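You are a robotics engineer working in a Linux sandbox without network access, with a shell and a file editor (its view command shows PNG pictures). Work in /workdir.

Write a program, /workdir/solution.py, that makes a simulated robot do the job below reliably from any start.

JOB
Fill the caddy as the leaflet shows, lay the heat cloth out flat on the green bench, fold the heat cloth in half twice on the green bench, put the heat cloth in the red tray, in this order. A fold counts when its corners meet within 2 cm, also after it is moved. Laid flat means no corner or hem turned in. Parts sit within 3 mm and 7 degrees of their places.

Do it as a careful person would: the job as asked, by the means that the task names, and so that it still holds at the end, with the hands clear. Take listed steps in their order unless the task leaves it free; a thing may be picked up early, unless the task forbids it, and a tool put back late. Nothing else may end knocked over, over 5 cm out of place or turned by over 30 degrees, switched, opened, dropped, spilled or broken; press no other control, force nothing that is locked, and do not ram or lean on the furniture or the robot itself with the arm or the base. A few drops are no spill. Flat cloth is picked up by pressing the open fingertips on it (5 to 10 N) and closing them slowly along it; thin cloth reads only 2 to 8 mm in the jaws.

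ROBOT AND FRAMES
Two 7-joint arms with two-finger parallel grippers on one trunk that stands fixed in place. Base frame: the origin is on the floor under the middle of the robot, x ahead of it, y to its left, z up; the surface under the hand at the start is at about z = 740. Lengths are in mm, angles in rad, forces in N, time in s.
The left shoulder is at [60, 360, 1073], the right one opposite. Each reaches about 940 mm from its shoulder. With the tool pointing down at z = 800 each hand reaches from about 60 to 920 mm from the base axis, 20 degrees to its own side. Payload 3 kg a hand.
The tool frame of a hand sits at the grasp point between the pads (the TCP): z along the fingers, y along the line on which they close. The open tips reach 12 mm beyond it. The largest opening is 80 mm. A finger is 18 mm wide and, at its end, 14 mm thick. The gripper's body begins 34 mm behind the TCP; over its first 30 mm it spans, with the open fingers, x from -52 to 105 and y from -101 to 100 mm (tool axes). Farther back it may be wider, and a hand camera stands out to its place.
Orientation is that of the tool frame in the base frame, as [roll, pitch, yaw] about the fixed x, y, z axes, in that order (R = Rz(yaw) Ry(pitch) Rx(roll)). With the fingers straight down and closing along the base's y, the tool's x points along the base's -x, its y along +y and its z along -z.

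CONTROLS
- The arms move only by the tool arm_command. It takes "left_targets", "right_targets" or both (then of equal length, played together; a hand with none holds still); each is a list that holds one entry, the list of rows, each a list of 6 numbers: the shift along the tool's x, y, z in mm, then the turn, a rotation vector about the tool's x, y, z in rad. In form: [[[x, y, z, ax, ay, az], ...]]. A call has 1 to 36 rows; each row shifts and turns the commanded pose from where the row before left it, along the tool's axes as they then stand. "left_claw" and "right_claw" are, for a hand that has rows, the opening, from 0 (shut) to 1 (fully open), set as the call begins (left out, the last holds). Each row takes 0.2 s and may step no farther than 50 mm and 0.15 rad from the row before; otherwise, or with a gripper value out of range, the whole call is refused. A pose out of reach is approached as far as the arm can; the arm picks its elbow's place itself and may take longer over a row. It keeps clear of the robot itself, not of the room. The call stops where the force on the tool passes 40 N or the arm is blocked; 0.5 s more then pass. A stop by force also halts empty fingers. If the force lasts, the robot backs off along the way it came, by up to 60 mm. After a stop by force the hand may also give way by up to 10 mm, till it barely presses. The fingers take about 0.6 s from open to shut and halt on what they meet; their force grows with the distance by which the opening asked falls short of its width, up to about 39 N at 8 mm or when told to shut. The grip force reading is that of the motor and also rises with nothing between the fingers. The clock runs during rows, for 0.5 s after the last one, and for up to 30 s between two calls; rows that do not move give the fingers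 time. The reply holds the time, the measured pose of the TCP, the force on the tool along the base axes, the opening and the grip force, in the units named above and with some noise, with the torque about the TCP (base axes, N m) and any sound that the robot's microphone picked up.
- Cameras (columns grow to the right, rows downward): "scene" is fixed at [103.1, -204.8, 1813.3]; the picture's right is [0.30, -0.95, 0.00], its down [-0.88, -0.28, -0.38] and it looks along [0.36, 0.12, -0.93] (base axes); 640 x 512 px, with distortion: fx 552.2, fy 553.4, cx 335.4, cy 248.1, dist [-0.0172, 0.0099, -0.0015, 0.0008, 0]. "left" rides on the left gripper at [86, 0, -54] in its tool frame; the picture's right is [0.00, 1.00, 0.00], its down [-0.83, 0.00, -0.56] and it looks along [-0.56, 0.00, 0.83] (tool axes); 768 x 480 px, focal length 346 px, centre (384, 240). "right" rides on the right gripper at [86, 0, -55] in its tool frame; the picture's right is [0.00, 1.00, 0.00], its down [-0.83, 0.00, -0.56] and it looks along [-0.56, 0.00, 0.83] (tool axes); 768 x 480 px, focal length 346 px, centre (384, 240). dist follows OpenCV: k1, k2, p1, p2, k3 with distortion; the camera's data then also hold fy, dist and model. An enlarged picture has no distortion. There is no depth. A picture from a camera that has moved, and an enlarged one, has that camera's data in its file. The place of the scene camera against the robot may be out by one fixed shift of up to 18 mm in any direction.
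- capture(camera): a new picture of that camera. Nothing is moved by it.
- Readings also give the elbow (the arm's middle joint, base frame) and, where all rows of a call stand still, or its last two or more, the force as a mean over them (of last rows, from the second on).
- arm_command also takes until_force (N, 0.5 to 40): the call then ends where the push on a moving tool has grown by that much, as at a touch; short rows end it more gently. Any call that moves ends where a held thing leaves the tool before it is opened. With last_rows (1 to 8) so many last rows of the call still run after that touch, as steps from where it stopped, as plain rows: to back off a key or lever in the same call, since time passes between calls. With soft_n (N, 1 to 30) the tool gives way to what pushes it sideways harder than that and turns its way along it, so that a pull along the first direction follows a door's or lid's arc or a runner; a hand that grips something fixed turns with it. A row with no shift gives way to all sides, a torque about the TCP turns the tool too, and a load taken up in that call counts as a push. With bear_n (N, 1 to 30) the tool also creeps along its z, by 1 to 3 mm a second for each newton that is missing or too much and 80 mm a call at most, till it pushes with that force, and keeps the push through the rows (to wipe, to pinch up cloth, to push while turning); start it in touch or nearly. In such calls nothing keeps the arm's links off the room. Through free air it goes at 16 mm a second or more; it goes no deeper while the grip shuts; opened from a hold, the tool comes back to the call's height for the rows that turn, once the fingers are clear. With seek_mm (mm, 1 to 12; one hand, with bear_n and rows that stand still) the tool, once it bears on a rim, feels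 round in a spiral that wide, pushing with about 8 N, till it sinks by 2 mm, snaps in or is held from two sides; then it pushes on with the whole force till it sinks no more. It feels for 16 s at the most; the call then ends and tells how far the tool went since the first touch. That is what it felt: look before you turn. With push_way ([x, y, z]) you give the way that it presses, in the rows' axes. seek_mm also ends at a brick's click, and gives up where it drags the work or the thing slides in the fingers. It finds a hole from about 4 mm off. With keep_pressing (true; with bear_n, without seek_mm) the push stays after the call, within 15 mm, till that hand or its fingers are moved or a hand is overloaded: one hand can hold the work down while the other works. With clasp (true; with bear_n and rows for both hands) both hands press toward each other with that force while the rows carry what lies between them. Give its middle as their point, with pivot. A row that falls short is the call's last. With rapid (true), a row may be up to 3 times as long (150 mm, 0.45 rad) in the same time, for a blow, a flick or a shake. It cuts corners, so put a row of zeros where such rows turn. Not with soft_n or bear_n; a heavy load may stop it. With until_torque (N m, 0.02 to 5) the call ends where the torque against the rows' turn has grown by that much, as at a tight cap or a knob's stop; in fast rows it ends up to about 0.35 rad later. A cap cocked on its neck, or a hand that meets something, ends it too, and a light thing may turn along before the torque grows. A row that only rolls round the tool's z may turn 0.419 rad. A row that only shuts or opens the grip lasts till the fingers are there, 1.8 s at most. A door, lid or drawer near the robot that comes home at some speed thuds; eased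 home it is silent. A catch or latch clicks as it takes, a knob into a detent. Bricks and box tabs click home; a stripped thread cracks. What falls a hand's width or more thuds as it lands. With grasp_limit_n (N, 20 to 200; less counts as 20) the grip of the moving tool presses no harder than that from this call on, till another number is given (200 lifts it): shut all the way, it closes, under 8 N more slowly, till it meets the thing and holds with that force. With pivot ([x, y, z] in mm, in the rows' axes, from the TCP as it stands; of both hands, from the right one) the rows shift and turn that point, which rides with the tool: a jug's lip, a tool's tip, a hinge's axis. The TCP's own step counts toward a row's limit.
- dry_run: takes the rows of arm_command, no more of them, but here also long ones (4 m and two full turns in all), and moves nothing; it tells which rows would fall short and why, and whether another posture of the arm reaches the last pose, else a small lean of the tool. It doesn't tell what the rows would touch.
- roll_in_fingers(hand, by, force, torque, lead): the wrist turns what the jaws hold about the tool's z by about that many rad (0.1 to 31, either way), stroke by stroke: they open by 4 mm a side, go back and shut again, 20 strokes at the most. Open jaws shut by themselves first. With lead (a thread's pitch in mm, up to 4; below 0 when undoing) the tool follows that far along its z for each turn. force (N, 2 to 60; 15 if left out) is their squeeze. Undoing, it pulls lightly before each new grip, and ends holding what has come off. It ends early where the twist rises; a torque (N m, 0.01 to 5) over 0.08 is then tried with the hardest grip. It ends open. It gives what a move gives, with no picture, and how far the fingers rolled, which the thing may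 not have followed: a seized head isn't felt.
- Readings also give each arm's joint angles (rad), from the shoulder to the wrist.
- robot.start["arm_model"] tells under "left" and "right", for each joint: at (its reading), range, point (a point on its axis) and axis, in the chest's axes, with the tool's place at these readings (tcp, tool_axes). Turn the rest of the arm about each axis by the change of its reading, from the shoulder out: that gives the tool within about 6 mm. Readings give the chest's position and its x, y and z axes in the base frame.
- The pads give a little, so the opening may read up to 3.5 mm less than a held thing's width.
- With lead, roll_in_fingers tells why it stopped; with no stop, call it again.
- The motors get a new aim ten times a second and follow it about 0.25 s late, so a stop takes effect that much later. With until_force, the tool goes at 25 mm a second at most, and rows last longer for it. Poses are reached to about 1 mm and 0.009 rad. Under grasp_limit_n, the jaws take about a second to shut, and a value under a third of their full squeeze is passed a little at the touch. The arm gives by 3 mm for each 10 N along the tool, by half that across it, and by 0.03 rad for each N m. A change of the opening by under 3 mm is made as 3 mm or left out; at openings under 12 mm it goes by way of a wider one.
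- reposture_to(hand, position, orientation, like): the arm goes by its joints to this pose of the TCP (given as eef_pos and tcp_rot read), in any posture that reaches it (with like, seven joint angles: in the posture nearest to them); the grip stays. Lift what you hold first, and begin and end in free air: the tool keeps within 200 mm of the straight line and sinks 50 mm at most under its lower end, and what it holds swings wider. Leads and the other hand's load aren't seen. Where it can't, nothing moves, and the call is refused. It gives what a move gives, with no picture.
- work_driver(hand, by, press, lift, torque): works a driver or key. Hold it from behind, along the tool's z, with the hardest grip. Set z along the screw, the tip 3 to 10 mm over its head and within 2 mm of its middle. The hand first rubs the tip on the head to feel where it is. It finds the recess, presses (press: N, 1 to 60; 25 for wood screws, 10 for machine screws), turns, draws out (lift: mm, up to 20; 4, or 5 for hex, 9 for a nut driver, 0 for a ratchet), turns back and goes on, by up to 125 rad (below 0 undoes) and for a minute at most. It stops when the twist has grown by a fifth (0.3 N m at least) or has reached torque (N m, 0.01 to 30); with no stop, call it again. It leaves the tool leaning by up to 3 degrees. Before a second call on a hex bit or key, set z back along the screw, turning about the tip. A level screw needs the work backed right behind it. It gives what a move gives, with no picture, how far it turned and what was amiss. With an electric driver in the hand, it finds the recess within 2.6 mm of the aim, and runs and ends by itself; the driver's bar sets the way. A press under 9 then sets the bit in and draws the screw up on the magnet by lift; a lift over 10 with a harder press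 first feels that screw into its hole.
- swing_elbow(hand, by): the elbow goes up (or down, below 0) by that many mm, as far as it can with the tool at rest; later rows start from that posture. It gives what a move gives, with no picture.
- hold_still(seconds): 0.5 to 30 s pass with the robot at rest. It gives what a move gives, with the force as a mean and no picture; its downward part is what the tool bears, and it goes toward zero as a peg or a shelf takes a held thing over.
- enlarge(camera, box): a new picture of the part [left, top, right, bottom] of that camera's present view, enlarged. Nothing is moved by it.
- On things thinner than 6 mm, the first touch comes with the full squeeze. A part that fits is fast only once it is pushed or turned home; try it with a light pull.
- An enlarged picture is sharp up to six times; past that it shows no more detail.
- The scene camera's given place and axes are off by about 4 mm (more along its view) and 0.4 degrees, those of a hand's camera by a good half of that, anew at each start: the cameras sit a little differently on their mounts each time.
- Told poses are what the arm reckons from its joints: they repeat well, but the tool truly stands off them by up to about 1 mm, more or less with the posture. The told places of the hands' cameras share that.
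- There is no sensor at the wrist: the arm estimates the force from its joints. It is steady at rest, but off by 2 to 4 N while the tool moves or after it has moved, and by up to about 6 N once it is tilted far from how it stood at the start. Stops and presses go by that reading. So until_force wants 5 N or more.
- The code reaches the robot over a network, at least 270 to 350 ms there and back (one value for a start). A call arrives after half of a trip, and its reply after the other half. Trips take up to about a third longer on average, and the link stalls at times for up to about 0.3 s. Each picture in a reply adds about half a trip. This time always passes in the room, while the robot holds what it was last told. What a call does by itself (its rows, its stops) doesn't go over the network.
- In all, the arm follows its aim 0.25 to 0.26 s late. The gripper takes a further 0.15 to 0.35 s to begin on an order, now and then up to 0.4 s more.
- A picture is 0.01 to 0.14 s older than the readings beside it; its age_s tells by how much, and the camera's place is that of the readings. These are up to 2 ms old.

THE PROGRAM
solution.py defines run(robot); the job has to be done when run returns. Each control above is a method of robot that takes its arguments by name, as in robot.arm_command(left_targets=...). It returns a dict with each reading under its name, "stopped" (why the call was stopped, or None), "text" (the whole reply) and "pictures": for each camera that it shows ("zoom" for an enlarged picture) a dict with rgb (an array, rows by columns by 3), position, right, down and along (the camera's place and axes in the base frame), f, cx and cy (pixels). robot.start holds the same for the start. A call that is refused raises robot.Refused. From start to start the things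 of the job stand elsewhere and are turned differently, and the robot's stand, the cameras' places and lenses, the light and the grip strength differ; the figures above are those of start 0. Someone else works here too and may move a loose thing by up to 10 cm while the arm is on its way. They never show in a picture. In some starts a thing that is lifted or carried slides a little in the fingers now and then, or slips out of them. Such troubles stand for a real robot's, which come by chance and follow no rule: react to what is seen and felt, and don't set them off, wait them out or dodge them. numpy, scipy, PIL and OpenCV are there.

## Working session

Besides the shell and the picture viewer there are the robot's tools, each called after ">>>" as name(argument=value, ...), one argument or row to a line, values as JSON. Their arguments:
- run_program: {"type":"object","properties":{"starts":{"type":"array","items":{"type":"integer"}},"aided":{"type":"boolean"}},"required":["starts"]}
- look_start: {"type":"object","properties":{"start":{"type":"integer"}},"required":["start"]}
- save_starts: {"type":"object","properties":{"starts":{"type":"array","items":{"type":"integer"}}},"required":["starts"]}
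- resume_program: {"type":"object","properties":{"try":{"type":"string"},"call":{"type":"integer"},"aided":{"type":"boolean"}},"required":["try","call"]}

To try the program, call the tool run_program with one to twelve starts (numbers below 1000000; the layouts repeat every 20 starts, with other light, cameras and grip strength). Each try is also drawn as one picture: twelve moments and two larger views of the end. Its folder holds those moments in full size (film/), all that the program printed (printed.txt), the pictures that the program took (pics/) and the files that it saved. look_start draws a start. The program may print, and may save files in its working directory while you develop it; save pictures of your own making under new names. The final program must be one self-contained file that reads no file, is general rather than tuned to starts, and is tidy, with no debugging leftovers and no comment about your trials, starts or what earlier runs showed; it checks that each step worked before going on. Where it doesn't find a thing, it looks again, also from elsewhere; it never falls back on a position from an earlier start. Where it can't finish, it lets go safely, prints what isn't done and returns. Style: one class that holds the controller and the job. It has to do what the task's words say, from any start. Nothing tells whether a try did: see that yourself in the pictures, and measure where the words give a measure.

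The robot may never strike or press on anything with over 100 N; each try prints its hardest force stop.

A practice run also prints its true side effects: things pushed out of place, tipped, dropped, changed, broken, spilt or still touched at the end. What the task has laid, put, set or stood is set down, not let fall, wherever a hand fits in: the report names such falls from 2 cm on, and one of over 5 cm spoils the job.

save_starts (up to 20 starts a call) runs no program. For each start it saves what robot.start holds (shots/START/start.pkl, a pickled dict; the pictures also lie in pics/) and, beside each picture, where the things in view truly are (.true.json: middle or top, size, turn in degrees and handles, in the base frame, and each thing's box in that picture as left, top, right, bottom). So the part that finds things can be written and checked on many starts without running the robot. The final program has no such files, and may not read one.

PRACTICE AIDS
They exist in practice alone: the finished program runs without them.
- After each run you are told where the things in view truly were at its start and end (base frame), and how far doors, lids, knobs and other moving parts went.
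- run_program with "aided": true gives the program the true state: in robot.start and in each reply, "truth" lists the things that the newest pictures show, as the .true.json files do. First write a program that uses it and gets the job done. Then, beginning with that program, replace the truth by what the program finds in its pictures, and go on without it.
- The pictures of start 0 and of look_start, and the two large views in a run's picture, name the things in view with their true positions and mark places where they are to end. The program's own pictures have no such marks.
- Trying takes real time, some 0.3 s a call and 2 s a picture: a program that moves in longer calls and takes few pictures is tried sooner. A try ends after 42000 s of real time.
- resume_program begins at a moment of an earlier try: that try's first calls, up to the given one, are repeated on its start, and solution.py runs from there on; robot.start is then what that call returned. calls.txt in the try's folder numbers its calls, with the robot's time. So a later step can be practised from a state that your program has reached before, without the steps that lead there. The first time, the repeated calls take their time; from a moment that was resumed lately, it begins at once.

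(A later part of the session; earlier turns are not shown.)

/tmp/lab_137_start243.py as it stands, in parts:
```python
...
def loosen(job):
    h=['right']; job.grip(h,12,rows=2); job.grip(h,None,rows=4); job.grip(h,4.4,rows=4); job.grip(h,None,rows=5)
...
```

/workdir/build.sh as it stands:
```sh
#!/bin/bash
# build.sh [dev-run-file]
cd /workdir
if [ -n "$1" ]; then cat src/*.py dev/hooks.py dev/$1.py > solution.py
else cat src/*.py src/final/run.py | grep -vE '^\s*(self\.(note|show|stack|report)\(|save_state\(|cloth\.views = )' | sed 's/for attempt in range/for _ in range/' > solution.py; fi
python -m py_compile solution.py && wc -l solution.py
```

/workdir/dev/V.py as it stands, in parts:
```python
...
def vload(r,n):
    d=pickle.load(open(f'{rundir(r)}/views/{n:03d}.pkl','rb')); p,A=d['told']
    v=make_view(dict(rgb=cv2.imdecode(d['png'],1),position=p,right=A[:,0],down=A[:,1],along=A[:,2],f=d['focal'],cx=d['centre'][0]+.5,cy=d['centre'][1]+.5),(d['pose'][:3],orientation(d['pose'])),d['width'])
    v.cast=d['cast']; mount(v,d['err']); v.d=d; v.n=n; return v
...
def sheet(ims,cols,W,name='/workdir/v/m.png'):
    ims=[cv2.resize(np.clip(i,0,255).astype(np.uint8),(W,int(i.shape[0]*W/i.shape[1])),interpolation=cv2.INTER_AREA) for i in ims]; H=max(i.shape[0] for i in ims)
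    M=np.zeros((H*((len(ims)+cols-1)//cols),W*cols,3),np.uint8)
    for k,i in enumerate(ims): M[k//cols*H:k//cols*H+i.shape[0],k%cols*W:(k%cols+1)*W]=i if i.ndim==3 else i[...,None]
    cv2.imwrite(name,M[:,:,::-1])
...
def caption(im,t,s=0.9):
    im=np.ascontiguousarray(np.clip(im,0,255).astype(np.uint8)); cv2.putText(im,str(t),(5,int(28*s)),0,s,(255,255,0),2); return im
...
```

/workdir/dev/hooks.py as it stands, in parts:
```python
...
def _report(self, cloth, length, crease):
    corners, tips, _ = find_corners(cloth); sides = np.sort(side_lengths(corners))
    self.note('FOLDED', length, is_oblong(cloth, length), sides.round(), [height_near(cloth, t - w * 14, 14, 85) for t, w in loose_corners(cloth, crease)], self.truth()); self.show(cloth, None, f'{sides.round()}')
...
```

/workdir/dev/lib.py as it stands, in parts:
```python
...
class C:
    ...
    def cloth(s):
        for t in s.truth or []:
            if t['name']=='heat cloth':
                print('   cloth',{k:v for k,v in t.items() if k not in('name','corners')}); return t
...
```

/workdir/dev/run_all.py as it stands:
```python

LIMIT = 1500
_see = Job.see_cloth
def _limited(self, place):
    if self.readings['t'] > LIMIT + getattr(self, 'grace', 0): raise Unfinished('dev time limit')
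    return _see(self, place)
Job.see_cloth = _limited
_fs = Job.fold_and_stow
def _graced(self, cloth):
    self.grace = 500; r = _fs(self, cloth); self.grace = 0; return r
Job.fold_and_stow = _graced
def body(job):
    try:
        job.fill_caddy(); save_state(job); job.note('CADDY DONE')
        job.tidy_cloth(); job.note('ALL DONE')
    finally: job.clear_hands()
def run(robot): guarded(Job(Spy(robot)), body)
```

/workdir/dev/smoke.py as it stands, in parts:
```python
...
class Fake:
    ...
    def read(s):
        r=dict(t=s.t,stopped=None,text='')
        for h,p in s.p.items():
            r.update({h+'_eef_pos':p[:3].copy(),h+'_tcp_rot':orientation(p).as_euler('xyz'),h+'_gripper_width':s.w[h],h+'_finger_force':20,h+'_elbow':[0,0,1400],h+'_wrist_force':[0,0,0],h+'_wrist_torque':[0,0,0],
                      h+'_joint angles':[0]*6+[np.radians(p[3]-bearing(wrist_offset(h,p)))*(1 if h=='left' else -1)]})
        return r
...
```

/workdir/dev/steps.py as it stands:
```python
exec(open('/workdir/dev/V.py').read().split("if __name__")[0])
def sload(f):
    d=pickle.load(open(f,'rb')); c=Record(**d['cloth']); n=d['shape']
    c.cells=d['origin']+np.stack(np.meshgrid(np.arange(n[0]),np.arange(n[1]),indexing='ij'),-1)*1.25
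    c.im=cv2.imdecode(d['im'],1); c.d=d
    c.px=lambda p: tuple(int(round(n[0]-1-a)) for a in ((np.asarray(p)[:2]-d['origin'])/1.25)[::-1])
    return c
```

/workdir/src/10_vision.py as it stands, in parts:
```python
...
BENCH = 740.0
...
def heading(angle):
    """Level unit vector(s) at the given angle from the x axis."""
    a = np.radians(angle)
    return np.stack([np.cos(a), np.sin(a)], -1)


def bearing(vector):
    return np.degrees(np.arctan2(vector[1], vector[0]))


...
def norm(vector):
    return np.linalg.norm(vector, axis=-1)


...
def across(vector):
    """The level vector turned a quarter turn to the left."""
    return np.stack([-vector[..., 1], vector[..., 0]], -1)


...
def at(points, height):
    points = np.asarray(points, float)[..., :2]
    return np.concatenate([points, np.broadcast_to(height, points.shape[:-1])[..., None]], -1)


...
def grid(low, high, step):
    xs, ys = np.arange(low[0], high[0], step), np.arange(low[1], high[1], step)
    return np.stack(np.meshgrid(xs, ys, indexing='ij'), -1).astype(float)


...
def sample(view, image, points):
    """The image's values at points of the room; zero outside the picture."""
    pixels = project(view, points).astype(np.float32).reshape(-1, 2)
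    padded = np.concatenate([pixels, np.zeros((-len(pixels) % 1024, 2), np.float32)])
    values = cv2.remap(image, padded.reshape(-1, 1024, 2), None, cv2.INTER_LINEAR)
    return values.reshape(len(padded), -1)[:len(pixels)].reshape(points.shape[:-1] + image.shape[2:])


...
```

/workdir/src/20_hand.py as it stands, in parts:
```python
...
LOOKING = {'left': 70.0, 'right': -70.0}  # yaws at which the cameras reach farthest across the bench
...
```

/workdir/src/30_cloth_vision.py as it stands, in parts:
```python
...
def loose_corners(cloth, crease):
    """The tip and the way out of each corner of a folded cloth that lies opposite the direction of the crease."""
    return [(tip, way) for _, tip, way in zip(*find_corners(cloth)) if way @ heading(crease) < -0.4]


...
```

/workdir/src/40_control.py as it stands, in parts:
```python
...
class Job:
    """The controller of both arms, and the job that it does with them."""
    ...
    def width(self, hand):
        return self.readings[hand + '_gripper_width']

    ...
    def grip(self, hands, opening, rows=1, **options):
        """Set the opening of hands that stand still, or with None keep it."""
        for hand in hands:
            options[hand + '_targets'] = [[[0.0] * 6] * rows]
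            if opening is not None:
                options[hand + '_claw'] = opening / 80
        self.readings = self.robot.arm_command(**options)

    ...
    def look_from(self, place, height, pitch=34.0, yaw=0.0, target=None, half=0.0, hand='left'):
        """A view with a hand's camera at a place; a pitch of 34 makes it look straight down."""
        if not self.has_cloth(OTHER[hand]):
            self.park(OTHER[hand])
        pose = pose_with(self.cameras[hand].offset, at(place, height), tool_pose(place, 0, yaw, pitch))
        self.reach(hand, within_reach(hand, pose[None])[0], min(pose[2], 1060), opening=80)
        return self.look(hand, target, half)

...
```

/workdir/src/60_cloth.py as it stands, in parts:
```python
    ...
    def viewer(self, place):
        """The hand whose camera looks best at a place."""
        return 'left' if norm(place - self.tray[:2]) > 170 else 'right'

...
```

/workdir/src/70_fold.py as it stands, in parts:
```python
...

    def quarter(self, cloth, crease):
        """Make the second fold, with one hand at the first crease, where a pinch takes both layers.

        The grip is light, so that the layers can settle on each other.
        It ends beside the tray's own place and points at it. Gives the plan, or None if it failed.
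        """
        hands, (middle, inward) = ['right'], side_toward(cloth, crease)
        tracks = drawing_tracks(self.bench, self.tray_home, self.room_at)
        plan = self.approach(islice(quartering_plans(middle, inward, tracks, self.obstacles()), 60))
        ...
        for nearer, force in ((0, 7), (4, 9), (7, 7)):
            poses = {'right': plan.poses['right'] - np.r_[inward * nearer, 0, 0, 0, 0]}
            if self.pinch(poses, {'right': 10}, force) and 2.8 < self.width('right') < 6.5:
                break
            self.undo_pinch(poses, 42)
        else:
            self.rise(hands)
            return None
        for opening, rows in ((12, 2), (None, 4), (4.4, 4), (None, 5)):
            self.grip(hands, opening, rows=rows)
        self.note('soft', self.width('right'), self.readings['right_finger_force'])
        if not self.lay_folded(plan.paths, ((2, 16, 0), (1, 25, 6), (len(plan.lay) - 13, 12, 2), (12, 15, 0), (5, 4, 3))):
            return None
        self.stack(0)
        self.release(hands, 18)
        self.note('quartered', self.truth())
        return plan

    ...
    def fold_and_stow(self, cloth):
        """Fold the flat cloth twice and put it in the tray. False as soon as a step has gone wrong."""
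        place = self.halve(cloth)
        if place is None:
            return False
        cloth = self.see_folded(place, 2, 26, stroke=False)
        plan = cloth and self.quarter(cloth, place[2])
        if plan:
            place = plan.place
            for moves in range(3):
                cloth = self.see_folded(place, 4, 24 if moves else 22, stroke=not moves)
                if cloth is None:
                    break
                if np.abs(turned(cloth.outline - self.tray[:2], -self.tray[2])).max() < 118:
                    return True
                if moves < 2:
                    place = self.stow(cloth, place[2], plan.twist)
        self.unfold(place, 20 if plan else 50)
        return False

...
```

```bash
cd /workdir; cat dev/T2.py dev/V.py dev/S2.sh; cat dev/lab_q.py; cat dev/mq.sh
```

```text
import sys,re,glob,pickle,numpy as np
from types import SimpleNamespace
rows=[]
for r in sys.argv[1:]:
  for d in sorted(glob.glob(f'/workdir/runs/{r}_start*')):
    try: st=pickle.load(open(d+'/state.pkl','rb'))
    except Exception: continue
    front=round(st['bench'][:,0].min()/10)*10
    cur=[];out=[]
    for l in open(d+'/log.txt'):
        m=re.match(r'\[(\d+)\] (\S+) ?(.*)',l)
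        if not m: continue
        t,k,x=m.groups()
        if k=='ATTEMPT': out.append('|')
        if k=='FOLDED': out.append(('H' if x.startswith('330') else 'Q')+(re.findall(r'(\d+)\]\)$',x) or ['?'])[0])
        if k=='soft': out.append('s'+x.replace(' ','/'))
        if k=='stack': out.append('d'+x.split()[-3]+'w'+x.split()[-1])
        if k=='quartered': out.append('q'+(re.findall(r'(\d+)\]\)$',x) or ['?'])[0])
    rows.append((front,d.split('/')[-1].replace('_start',':'),' '.join(out)))
for r in sorted(rows):
    if 'H' in r[2]: print(*r)
import sys,glob,pickle,time,os
sys.path.insert(0,'/workdir/dev')
for _f in sorted(glob.glob('/workdir/src/[123]*.py')): exec(open(_f).read())
np.set_printoptions(precision=2,suppress=True,linewidth=200)
def rundir(r): return sorted(glob.glob(f'/workdir/runs/{r}'))[-1] if glob.glob(f'/workdir/runs/{r}') else sorted(glob.glob(f'/workdir/runs/{r}*'))[-1]
def vload(r,n):
    d=pickle.load(open(f'{rundir(r)}/views/{n:03d}.pkl','rb')); p,A=d['told']
    v=make_view(dict(rgb=cv2.imdecode(d['png'],1),position=p,right=A[:,0],down=A[:,1],along=A[:,2],f=d['focal'],cx=d['centre'][0]+.5,cy=d['centre'][1]+.5),(d['pose'][:3],orientation(d['pose'])),d['width'])
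    v.cast=d['cast']; mount(v,d['err']); v.d=d; v.n=n; return v
def nviews(r): return len(glob.glob(f'{rundir(r)}/views/*.pkl'))
def sheet(ims,cols,W,name='/workdir/v/m.png'):
    ims=[cv2.resize(np.clip(i,0,255).astype(np.uint8),(W,int(i.shape[0]*W/i.shape[1])),interpolation=cv2.INTER_AREA) for i in ims]; H=max(i.shape[0] for i in ims)
    M=np.zeros((H*((len(ims)+cols-1)//cols),W*cols,3),np.uint8)
    for k,i in enumerate(ims): M[k//cols*H:k//cols*H+i.shape[0],k%cols*W:(k%cols+1)*W]=i if i.ndim==3 else i[...,None]
    cv2.imwrite(name,M[:,:,::-1])
def dots(im,px,col=(255,255,0),r=1):
    for p in np.reshape(px,(-1,2)): cv2.circle(im,(int(round(p[0])),int(round(p[1]))),r,col,-1)
    return im
def caption(im,t,s=0.9):
    im=np.ascontiguousarray(np.clip(im,0,255).astype(np.uint8)); cv2.putText(im,str(t),(5,int(28*s)),0,s,(255,255,0),2); return im
if __name__=='__main__':
    r=sys.argv[1]; ns=eval(f'list(range(1,{nviews(r)}+1))[{sys.argv[2]}]') if ':' in sys.argv[2] else [int(a) for a in sys.argv[2:]]
    V=[vload(r,n) for n in ns]; sheet([caption(v.rgb,f"{v.n} t{v.d['t']:.0f}") for v in V],int(os.environ.get('C',3)),int(os.environ.get('W',480)))
#!/bin/bash
# S2.sh RUN : one compact line per start
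for d in /workdir/runs/$1_start*; do python - $d <<'P'
import sys,re
L=open(sys.argv[1]+'/log.txt').read().split('\n'); o=[]
for l in L:
    m=re.match(r'\[(\d+)\] (\S+) ?(.*)',l)
    if not m: continue
    t,k,r=m.groups()
    if k=='CADDY': o.append(f'C{t}')
    elif k=='ATTEMPT': o.append(f'|{t}:')
    elif k=='kinds': o.append('h'+''.join(x[0] for x in re.findall(r"'(corner|hem)'",r)))
    elif k=='rubbed': o.append('r')
    elif k=='cloth' and ')' in r:
        s=float(re.findall(r'([\d.]+)\)\)$',r)[0]) if re.findall(r'([\d.]+)\)\)$',r) else 0
        if 0.6<s<0.9 or (s<=0.6 and not(0.49<s<0.56 or 0.24<s<0.29)): o.append(f'{s:.1f}'[1:])
    elif k=='FOLDED': o.append(('H' if r.startswith('330') else 'Q')+('+' if 'True' in r else '-')+(re.findall(r'(\d+)\]\)$',r) or ['?'])[0])
    elif k=='move' and 'passed its limit' in r: o.append('!'+re.search(r'at (\d+) N',r)[1]+'N')
    elif k=='move' and 'ELBOW' not in r: o.append('!slip' if 'left the tool' in r else '!stop')
    elif k=='ALL': o.append(f'DONE{t}')
    elif k=='UNFINISHED': o.append('UNF '+r)
    elif k=='Traceback': o.append('CRASH')
print(sys.argv[1].split('start')[-1],' '.join(o))
P
done
import glob
SRC = os.environ.get('SRC', '144')
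def setup(job):
    n = os.getcwd().split('start')[-1]; d = f'/workdir/runs/{SRC}_start{n}'; L = open(d + '/log.txt').read()
    job.inner = eval(re.search(r'halve to.*({.*})', L)[1]); job.lower = eval(re.search(r'quarter to.*({.*})', L)[1])
    for f in sorted(glob.glob(d + '/steps/*.pkl')):
        s = pickle.load(open(f, 'rb'))
        if hasattr(s['plan'], 'relift'): break
    vars(job).update(s['known']); job.qplan = s['plan']; job.front = job.bench[:, 0].min(); job.lane = s['plan'].lay[0][1]; job.snaps = 0
    return s['plan']
def st(job, x, y, rise, turn=0, pitch=0, roll=0):
    return pose_with(FINGERTIP, np.array([x, y, BENCH + rise]), job.qplan.lay[0] + (0, 0, 0, turn, pitch, roll))
def watch(job, eye, target):
    d = np.subtract(target, eye); yaw = bearing(d); yaw -= 360 * (yaw > 60)
    job.reach('left', within_reach('left', pose_with(job.cameras['left'].offset, np.array(eye, float), tool_pose(eye, 0, yaw, 34 - np.degrees(np.arctan2(norm(d[:2]), -d[2]))))[None])[0], 1000, 80)
def snap(job, tag, cams=('left', 'right')):
    X = _c4(job); I, B, A = job.inner, job.lower, {0, 1, 2, 3}; order = [list(s)[0] for s in ((A - I) & B, I & B, I - B, A - I - B)]
    p = job.pose('right')[:3]
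    if X is not None: job.note(tag, p.round().astype(int), job.width('right'), (X[order] - p).round().astype(int).tolist(), round(max(norm(a - b) for a, b in combinations(X, 2))))
    job.snaps += 1
    for c in cams:
        v = job.look(c) if c == 'right' else job.look(c, np.r_[p[:2], max(p[2] - 110, 740)], 150)
        cv2.imwrite(f'snap{job.snaps:02d}{c[0]}.png', v.rgb[..., ::-1].astype(np.uint8))
def run(robot): guarded(restore(robot, SRC), body)
#!/bin/bash
cd /workdir; cat dev/lab_q.py - > dev/run_lab2.py; cp dev/run_lab2.py /tmp/lab_$(ls runs | tail -1).py; ./build.sh run_lab2
```

```bash
cd /workdir; python dev/T2.py 132 133 140 144; cat dev/W2.py
```

```text
210 132:235 | H16 | H9 s[(5.1,/6.4)] d29.w14.] d4]w4.8 | H19 |
210 140:263 | H5 s5.3/5.0 d17w5.1 d17w4.8 d21w4.8 d27w4.6 d39w4.2 d42w4.2 d42w4.2 q41 Q41 |
210 144:240 | H12 s5.7/7.1 d43w4.2 d42w3.9 s4.9/7.8 d38w3.9 q38 Q38 |
220 132:223 | H12 |
220 132:227 | H14 s[(4.5,/1.5)] s[(6.4,/5.8)] |
220 132:230 | H10 s[(5.8,/4.2)] d8.w1.] d9]w5.4 d8]w5.4 d9]w5.4 q24 Q24 |
220 132:233 | H7 s[(4.8,/0.1)] d324.w225.] d2]w4.6 d2]w4.6 d2]w4.6 q20 Q20 |
220 133:240 | H4 s6.0/4.6 d14.w3.] d4]w5.7 d4]w5.5 d4]w5.2 q15 Q15 | H6 s5.7/6.6 d-24.w-47.] d18]w4.9 d18]w5.2 d17]w5.2 q19 Q19 |
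220 133:243 | H12 s5.8/6.3 d-27.w-40.] d15]w5.5 d14]w5.1 d14]w5.0 q45 Q45 |
220 133:247 | H13 s5.2/2.2 d2.w-13.] d8]w5.2 d8]w5.2 d8]w4.8 q45 Q45 |
220 140:250 | H26 H26 s5.4/4.8 d22w4.2 d29w3.9 d30w3.9 d30w3.9 d30w3.9 d30w3.9 d29w3.9 q30 Q30 |
220 140:260 | H15 H14 s5.9/3.8 d14w4.8 d208w4.2 d208w4.2 d208w4.2 d208w4.2 d208w4.2 d208w4.2 q208
220 140:267 | H11 s5.9/6.9 d17w5.1 d20w4.7 d24w4.7 d25w4.3 d37w3.5 d124w3.5 d128w3.5 q15 Q15 |
220 140:273 | H10 s6.1/4.6 d25w5.7 d22w5.2 d249w4.4 d234w4.4 d232w4.4 d233w4.4 d231w4.4 q227 Q227 |
220 140:275 | | H13 H12 s5.5/6.5 d12w4.4 d13w4.2 d10w4.0 d18w4.0 d19w4.0 d24w3.7 d30w3.5 q29 Q29 |
220 140:283 | H5 s5.9/4.6 d130w5.0 d125w3.9 d127w3.9 d128w3.9 d128w3.9 d130w3.9 d132w3.9 q36 Q36 Q32 |
220 140:295 | H15 s5.5/6.9 d108w4.8 d108w4.8 d108w4.8 d108w4.8 d108w4.8 d108w4.8 d108w4.8 q108
220 144:243 | H11 s5.7/4.4 d30w3.4 d22w3.4 s3.4/23.7 d20w3.3 q18 Q18 Q16 Q17
220 144:247 | H15 s5.9/7.2 d33w4.4 d30w4.1 s5.5/4.0 d38w3.7 q39 Q39 |
220 144:250 | H5 s5.7/5.5 d10w3.0 d17w2.7 s4.8/0.8 d26w3.0 q26 Q26 |
220 144:253 | H6 s5.9/6.2 d12w5.5 d16w3.1 s4.7/9.2 d16w4.7 q17 Q17 Q16 Q26 |
220 144:255 | H18 s4.6/11.6 d27w3.4 d34w3.4 s4.8/2.3 d37w3.1 q39 Q39 |
220 144:260 | H15 |
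220 144:263 | H31 |
220 144:270 | H5 d25w3.7 s5.4/3.3 d41w3.1 d46w3.1 q49 Q49 |
220 144:273 | H9 d34w4.2 s5.5/3.7 d50w3.8 d45w3.6 q44 Q44 |
220 144:275 | H11 d27w3.7 s5.5/4.0 d22w3.5 d23w3.3 q25 Q25 |
260 133:252 | H22 s4.4/0.5 d370.w243.] d22]w4.2 d21]w4.2 d21]w4.2 q25 Q25 |
260 133:258 | H12 s5.0/5.9 d-23.w-42.] d11]w3.8 d11]w4.1 d11]w4.3 q15 Q15 Q14
270 132:231 | H11 s[(4.8,/2.5)] | H12 s[(5.9,/8.7)] |
280 132:226 | H11 s[(5.4,/6.1)] d-16.w-27.] d4]w4.6 | H8 s[(5.4,/3.3)] d19.w-10.] d7]w5.0 d7]w4.6 d7]w5.0 q10 Q10 | H15 s[(5.1,/5.1)] d-10.w-52.] |
320 132:221 | H8 s[(4.4,/27.9)] s[(6.5,/7.3)] d12.w-17.] d4]w5.7 d4]w5.4 d4]w5.3 q8 Q8 | H7 s[(5.3,/7.3)] d26.w-5.] |
320 132:224 | H21 s[(3.6,/42.6)] |
320 133:244 | H43 s4.6/12.2 d-2.w-48.] d28]w4.6 d28]w4.8 d28]w4.8 q38 Q38 |
320 133:257 | H5 s5.4/5.1 d18.w3.] d5]w4.6 d5]w4.6 d5]w4.9 q6 Q6 Q5
320 140:256 | H7 H7 s5.5/4.9 d14w4.4 d10w4.4 d84w3.9 d147w3.9 d166w3.9 d167w3.9 d168w3.9 q37 Q37 |
370 133:242 | H3 s5.3/7.2 d-20.w-42.] d9]w4.7 d9]w4.7 d9]w4.7 q10 Q10 Q9
380 132:222 | H9 s[(3.6,/30.8)] d23.w-4.] |
380 133:259 | H16 s3.9/30.3 d-23.w-42.] d19]w4.7 d19]w4.5 d19]w4.9 q28 Q28 Q22
exec(open('/workdir/dev/steps.py').read()); import re
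rows=[]
for r in sys.argv[1:]:
  for d in sorted(glob.glob(f'/workdir/runs/{r}_start*')):
    L=open(d+'/log.txt').read()
    for a in L.split('halve to')[1:]:
        if 'quarter to' not in a: continue
        try:
            inner=eval(re.search(r'({[\d, ]+})',a)[1]); q=a[a.index('quarter to'):]; lower=eval(re.search(r'({[\d, ]+})',q)[1])
            n=int(re.findall(r'STEP (\d+)',a[:a.index('quarter to')])[-1]); c=sload(f'{d}/steps/{n:02d}.pkl'); plan=c.d['plan']; X=np.array(c.d['truth']['own_corners'])
            m=re.search(r'stack (?:drawn|\d+ -?45|\(\d+, \d\) -?45) \[([^]]*)\] \[([^]]*)\] \[([^]]*)\] (\d+)',q); u,v=(np.array(m[i].split(),int) for i in (1,2)); D=int(m[4])
            A={0,1,2,3}; X=X[[list(s)[0] for s in ((A-inner)&lower,inner&lower,inner-lower,A-inner-lower)]][:,:2]
        except Exception as e: continue
        along=unit(X[2]+X[3]-X[0]-X[1]); (h,p),=plan.pinches.items(); inward=heading(p.along)
        shear=((X[1]-X[0])@along,(X[2]-X[3])@along); mis=((X[0]-X[1])@inward,(X[3]-X[2])@inward)
        o=c.outline-p.place; sp=o[(o@inward>-12)&(o@inward<8)]@along; aim=-(sp.max()+sp.min())/2
        skew=((X[0]+X[3])/2-p.place)@(across(inward)*np.sign(across(inward)@along))
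        soft='soft' in q[:q.index('stack')]; fast='fast' in q[:q.index('stack')]
        rows.append((c.d['known']['bench'][:,0].min()<245,'S' if fast else 'L' if soft else 'F',D,d[-12:].replace('_start',':'),'pitch',int(plan.poses[h][4]),'tw',int(plan.twist),'shear',np.round(shear).astype(int),'mis',np.round(mis).astype(int),'aim',round(aim),'skew',round(skew),'S',u[2]-u[1]-u[3]+u[0],u,v))
for r in sorted(rows,key=lambda r:r[:3]): print('N' if r[0] else 'W',*r[1:])
```

```bash
cd /workdir; cat > dev/CC.py <<'E'
exec(open('/workdir/dev/V.py').read().split("if __name__")[0]); import re
def corner_views(runs, kind='165'):
    for r in runs:
        for d in sorted(glob.glob(f'/workdir/runs/{r}_start*')):
            cur=None
            for l in open(d+'/log.txt'):
                if 'FOLDED' in l: cur=l.split()[2]
                m=re.search(r'ragged (\d+) \[([^]]*)\] (-?\d+) (\S+)',l)
                if m and cur.startswith(kind):
                    v=vload(d.split('/')[-1],int(m[1])); t=[t for t in (v.d['truth'] or []) if 'own_corners' in t]
                    yield d.split('/')[-1], v, np.array(m[2].split(),float), heading(float(m[3])), float(m[4]), np.array(t[0]['own_corners']) if t else None
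if __name__=='__main__':
    ims=[]
    for n,v,p,w,rg,X in corner_views(sys.argv[1:]):
        g=grid((-50,-35),(20,35),0.2); pts=p+g[...,:1]*w+g[...,1:]*across(w)
        im=sample(v,v.rgb,at(pts,BENCH+4)); im=im*170/np.percentile(im.max(-1),80); im=np.ascontiguousarray(np.clip(im,0,255).astype(np.uint8))
        D=0
        if X is not None:
            D=max(norm(a-b) for a,b in combinations(X,2))
            for c in X: q=((c[:2]-p)@np.transpose([w,across(w)])+(50,35))/0.2; cv2.circle(im,(int(q[1]),int(q[0])),2,(0,255,255),-1)
        ims.append(caption(im[::-1,::-1],f"{n[:3]}:{n.split('start')[1]} D{D:.0f} r{rg:.0f} z{X[:,2].max()-741 if X is not None else 0:.0f}",0.6))
    sheet(ims,int(os.environ.get('C',5)),int(os.environ.get('W',300)))
E
python dev/CC.py 140 144
```

```text
(no output)
```

View /workdir/v/m.png

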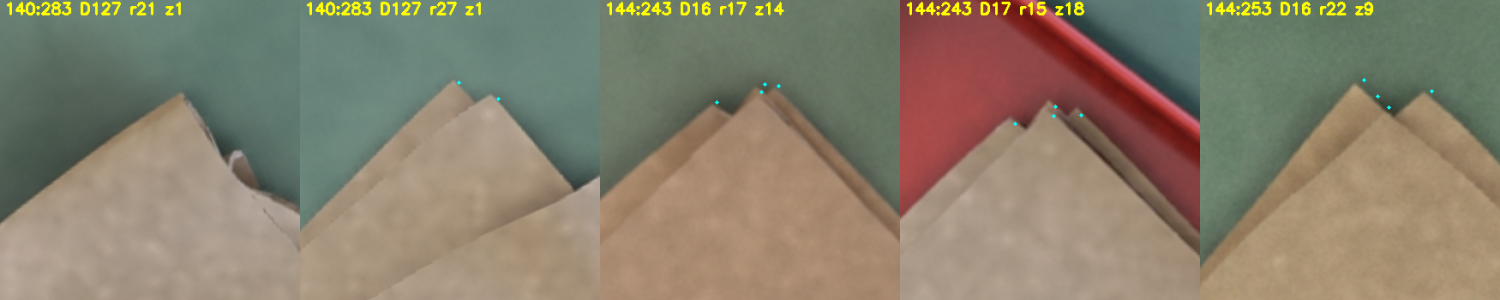

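```bash
cd /workdir; cp -r src bak/src_151; cat dev/ed.py; python - <<'E'
exec(open('/workdir/dev/ed.py').read())
s=open('src/70_fold.py').read()
s=s.replace('''        for opening, rows in ((12, 2), (None, 4), (4.4, 4), (None, 5)):
            self.grip(hands, opening, rows=rows)
        self.note('soft', self.width('right'), self.readings['right_finger_force'])
''','''        self.loosen('right')
''')
s=s.replace('''    def quarter(self, cloth, crease):''','''    def loosen(self, hand):
        """Ease the grip on a ridge of cloth till it is light."""
        for light in (4.4, 5.0, 5.6):
            for opening, rows in ((12, 2), (None, 4), (light, 4), (None, 5)):
                self.grip([hand], opening, rows=rows)
            self.note('soft', self.width(hand), self.readings[hand + '_finger_force'])
            if self.readings[hand + '_finger_force'] < 10:
                break

    def quarter(self, cloth, crease):''')
s=s.replace('24 if moves else 22','20 if moves else 18')
open('src/70_fold.py','w').write(s)
E
cat >> dev/hooks.py <<'E'
def _extra(self, cloth, length, crease):
    _report(self, cloth, length, crease)
    if length > 200 or not EXTRA or not 0.2 < cloth.share < 0.36: return
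    for tip, way in loose_corners(cloth, crease)[:1]:
        hand = self.viewer(cloth.centre); first = self.nv + 1
        for d in (0 * way, across(way), -across(way), way):
            off = d * 280; along = off @ heading(LOOKING[hand])
            try: self.look_from(tip + off, 1120, 34 + 0.5 * np.degrees(np.arctan(along / 380)), LOOKING[hand], at(tip, BENCH), 60, hand)
            except Unfinished: pass
            if (tip + off)[1] < -350: break
        self.note('extra', first, self.nv, tip.round(), round(bearing(way)))
EXTRA = True
Job.report = _extra
E
grep -n "LOOKING\|LEAFLET_TOP" src/*.py | head; cat src/20_hand.py
```

```text
def edit(p, *pairs):
    p='/workdir/'+(p if '/' in p else 'src/'+p); s=open(p).read()
    for a,b in pairs:
        assert s.count(a)==1,(p,a,s.count(a)); s=s.replace(a,b)
    open(p,'w').write(s)
def between(p, a, b, new):
    p='/workdir/'+(p if '/' in p else 'src/'+p); s=open(p).read(); i=s.index(a); j=s.index(b,i+1) if b else len(s)
    open(p,'w').write(s[:i]+new+s[j:])
src/20_hand.py:12:LOOKING = {'left': 70.0, 'right': -70.0}  # yaws at which the cameras reach farthest across the bench
src/20_hand.py:13:LEAFLET_TOP = BENCH + 265
src/20_hand.py:100:    heights = np.interp(points[:, 0], (0, 136, 160, 193), (BENCH + 15, LEAFLET_TOP, LEAFLET_TOP, BENCH + 15))
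src/40_control.py:98:        if self.leaflet is not None and height < LEAFLET_TOP + 40:
src/60_cloth.py:42:            yaw = LOOKING[hand]
src/70_fold.py:98:        view = self.look_from(place, 1230, 34, LOOKING[hand], at(place, BENCH), 105, hand)


# ---------------------------------------------------------------- the hand and its ways
# A tool pose is (x, y, z, yaw, pitch, roll). With all angles zero the fingers point down, close
# along y, and the camera is on the robot's side. Pitch leans the wrist away from the camera.

DOWN = Rotation.from_euler('y', 180, degrees=True)
SHOULDERS = {'left': np.array([60.0, 360.0, 1073.0]), 'right': np.array([60.0, -360.0, 1073.0])}
OTHER = {'left': 'right', 'right': 'left'}
WRIST_REACH = (292.0, 768.0)
OUTWARD = {'left': -90.0, 'right': 90.0}  # yaws at which the hands face each other, cameras outward
LOOKING = {'left': 70.0, 'right': -70.0}  # yaws at which the cameras reach farthest across the bench
LEAFLET_TOP = BENCH + 265
CARRY = HOLE_FLOOR + TUBE.height + 28  # height at which the foot of a part clears all others


def orientation(poses):
    return Rotation.from_euler('ZYX', np.asarray(poses, float)[..., 3:], degrees=True) * DOWN


def tool_pose(place, height, yaw=0.0, pitch=0.0, roll=0.0):
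    return np.array([place[0], place[1], height, yaw, pitch, roll], float)


def raised(poses, height):
    poses = np.array(poses, float)
    poses[..., 2] = height
    return poses


def pose_with(point, place, pose):
    """The pose, shifted so that a point of the tool's frame comes to a place."""
    return np.r_[place - orientation(pose).apply(point), pose[3:]]


def rows_between(poses):
    """The rows of a command that leads through the poses."""
    turns = orientation(poses)
    back = turns[:-1].inv()
    return np.hstack([back.apply(np.diff(poses[:, :3], axis=0)), (back * turns[1:]).as_rotvec()]).tolist()


def wrist_offset(hand, poses):
    """From the shoulder to the wrist."""
    return poses[..., :3] - 210 * orientation(poses).apply(UP) - SHOULDERS[hand]


def strain(hand, poses):
    """How far poses go beyond the arm's easy range, in mm of reach or degrees of twist."""
    offset = wrist_offset(hand, poses)
    twist = (poses[..., 3] - bearing(offset.T)) * (1 if hand == 'left' else -1)
    return np.max([WRIST_REACH[0] - norm(offset), norm(offset) - WRIST_REACH[1], -200 - twist, twist - 110], 0)


def within_reach(hand, poses):
    """The poses, shifted toward or away from the shoulder as far as the arm needs it."""
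    offset = wrist_offset(hand, poses)
    low, high = (np.sqrt(np.maximum(limit ** 2 - offset[:, 2] ** 2, 0)) for limit in WRIST_REACH)
    level = norm(offset[:, :2])
    poses = poses.copy()
    poses[:, :2] += unit(offset[:, :2]) * (np.clip(level, low, high) - level)[:, None]
    return poses


def clearance(poses, opening, points, closing=False):
    """For each pose, how near the hand comes to any of the points; negative where it covers one."""
    half, inner = opening / 2, -1e3 if closing else opening / 2
    boxes = np.array([  # spans along the tool's x, sideways from its middle, and behind the TCP
        (-9, 9, inner, half + 14, -12, 6), (-9, 9, inner, half + 17, 6, 12), (-9, 9, inner, half + 21, 12, 17),
        (-10, 10, inner, half + 26, 17, 35), (-21, 21, -1e3, 101, 34, 100), (-27, 27, -1e3, 101, 55, 100),
        (-52, 0, -1e3, 17, 44, 100), (0, 80, -1e3, 17, 69, 100), (75, 106, -1e3, 16, 49, 100),
        (-58, 58, -1e3, 58, 100, 280)], np.float32)
    poses = np.atleast_2d(poses)
    nearest = np.full(len(poses), 60.0)
    for index, (pose, axes) in enumerate(zip(poses, orientation(poses).as_matrix())):
        local = ((points - pose[:3]) @ axes * (1, 1, -1)).astype(np.float32)
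        local[:, 1] = np.abs(local[:, 1])
        local = local[(np.abs(local[:, :2]).max(1) < 150) & (local[:, 2] > -50), None]
        if len(local):
            outside = np.maximum(boxes[:, ::2] - local, local - boxes[:, 1::2])
            nearest[index] = (norm(np.maximum(outside, 0)) + np.minimum(outside.max(-1), 0)).min()
    return nearest


def part_points(name, pose, foot=BENCH):
    """Points on the surface of an upright part."""
    part = PARTS[name]
    rim = placed(ring(part.radius, 16, part.square)[0], pose)
    top = part.height if name in TUBE_COLOURS else part.band[1]
    layers = [at(rim, foot + height) for height in np.arange(top, 20, -9)]
    return np.vstack(layers + [at([pose] * 3, foot + np.linspace(top, part.height, 3))])


def caddy_points(pose):
    return at(placed(grid((-85, -55), (86, 56), 10).reshape(-1, 2), pose), CADDY_TOP)


def leaflet_points(pose):
    points = grid((0, -216), (193, 217), 12).reshape(-1, 2)
    heights = np.interp(points[:, 0], (0, 136, 160, 193), (BENCH + 15, LEAFLET_TOP, LEAFLET_TOP, BENCH + 15))
    return at(placed(points, pose), heights)


def tray_points(pose):
    return at(placed(ring(115, 80, square=True)[0], pose), BENCH + 30)


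def grip_options(name, pose, height, pitch, shift, opening, points):
    """The tool poses within reach that hold a standing part, with the room that each leaves."""
    yaws = pose[2] + np.arange(-450, 451, 90 if PARTS[name].square else 5)
    poses = np.column_stack([at(pose[:2] + heading(yaws) * shift, height), yaws, 0 * yaws + pitch, 0 * yaws])
    strains = np.maximum(strain('left', poses), strain('left', poses + (0, 0, 70, 0, 0, 0)))
    poses, strains = poses[strains < 0], strains[strains < 0]
    room = clearance(poses, opening, points[norm(points[:, :2] - pose[:2]) < 230]) if len(poses) else strains
    return poses, room, 0.02 * np.maximum(strains + 30, 0)


def plan_transfers(name, start, goal, floor, points):
    """Ways to take a part from one pose to another, best first.

    The hand keeps its lean, so that the part stays upright. A deep grip holds best; where neighbours
    leave no room for it, it is higher or off centre, or ends a little above the floor of the hole.
    """
    part = PARTS[name]
    shifts, drops = ((0, -4, 4), (0, 6, 12, 16) if floor > BENCH else (0,)) if part.square else ((0,), (0,))
    plans = []
    for grip, pitch, shift, drop in product(part.grips, range(-30, 31, 10), shifts, drops):
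        base = 0.15 * (grip - part.grips[0]) + max(0.04 * pitch, -0.08 * pitch) + 0.2 * abs(shift) + 0.13 * drop
        if len(plans) >= 8 and base > sorted(plan.cost for plan in plans)[7]:
            continue
        picks, pick_room, pick_cost = grip_options(name, start, BENCH + grip, pitch, shift,
                                                   2 * part.radius + 14, points)
        places, room, cost = grip_options(name, goal, floor + drop + grip, pitch, shift, 2 * part.radius + 3, points)
        pick_cost = pick_cost + 0.06 * np.maximum(12 - pick_room, 0) ** 2 + 1e3 * (pick_room < 2)
        cost = cost + 0.25 * np.maximum(3 - room, 0) ** 2 + 1e3 * (room < -4)
        costs = base + pick_cost[:, None] + cost + 0.003 * np.abs(picks[:, 3:4] - places[:, 3])
        if costs.size and costs.min() < 1e3:
            pick, place = np.unravel_index(costs.argmin(), costs.shape)
            plans.append(Record(pick=picks[pick], place=places[place], shift=shift, drop=drop, cost=costs.min(),
                                carry=CARRY + grip))
    return sorted(plans, key=lambda plan: plan.cost)[:8]


def plan_rightings(name, pose, points, skews=(0, -40, 40)):
    """Ways to grip a part that lies, best first, each with the pitch at which the hand sets it down.

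    A hand that leans far enough can stand the part up; the arm does that best with a lean to its side.
    Otherwise it only takes the part to a better place. Fingers that close askew turn the part their way.
    """
    part = PARTS[name]
    middle, plans = part.band[1] / 2, []
    for turn, pitch, share, skew in product(range(-540, 541, 180), (-27, -14, 0, 15, 30, 50), (0.45, 0.6, 0.75), skews):
        place = placed((2 * middle * share - middle, 0), pose)
        pick = tool_pose(place, BENCH + 17 - 2 * (pitch == 0), pose[2] + turn + skew, pitch)
        upright = not skew and pitch == (-27 if turn % 360 else 50) and 2 * middle * share > 36
        twist = abs(pick[3] - bearing(place - SHOULDERS['left'][:2]) + 60)
        if strain('left', raised([pick] * 2, (pick[2], 960))).max() > 0 or (abs(pitch) > 20 and twist > 80):
            continue
        opening = 2 * part.radius + (34 if skew else 16)
        room = clearance(pick, opening, points)[0]
        if room > 2:
            foot = at(placed((-middle, 0), pose), BENCH + part.radius) if upright else at(place, BENCH)
            cost = 0.1 * abs(2 * middle * share - 65) + 0.02 * twist + 0.4 * abs(skew) - min(room, 12) - 8 * upright
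            plans.append(Record(pick=pick, opening=opening, foot=foot, upright=upright, turn=turn, cost=cost,
                                pitch=pitch + upright * (90 if turn % 360 else -90)))
    return sorted(plans, key=lambda plan: plan.cost)[:8]
```

```bash
cd /workdir; sed -i 's/tip + off, 1120/tip + off, 1150/' dev/hooks.py; sed -i 's/^LIMIT = .*/LIMIT = 2000/' dev/run_all.py; ./build.sh run_all; B=run_all Q=1 timeout 500 python dev/smoke.py $(cat dev/layout_runs.txt | tr ' ' '\n' | head -2)
```

```text
2452 solution.py
2452 solution.py
start240 [ 437. -486.    0.] sq [ 490. -190.   20.] half [510. -70.  18.] q (array([ 552., -322.,  200.]), 45, ('r', 22, array([ 752., -588.]), -173)) [  -6.  -45. -134.] [90, 41, 0] 3.5
start221 [ 542. -435.    0.] sq [530.  20.   0.] half [490. -70. 178.] q (array([ 617., -168.,  -70.]), -45, ('r', 22, array([260., -40.]), -185)) [  -5.   -4. -135.] [90, 0, 0] 3.5
```

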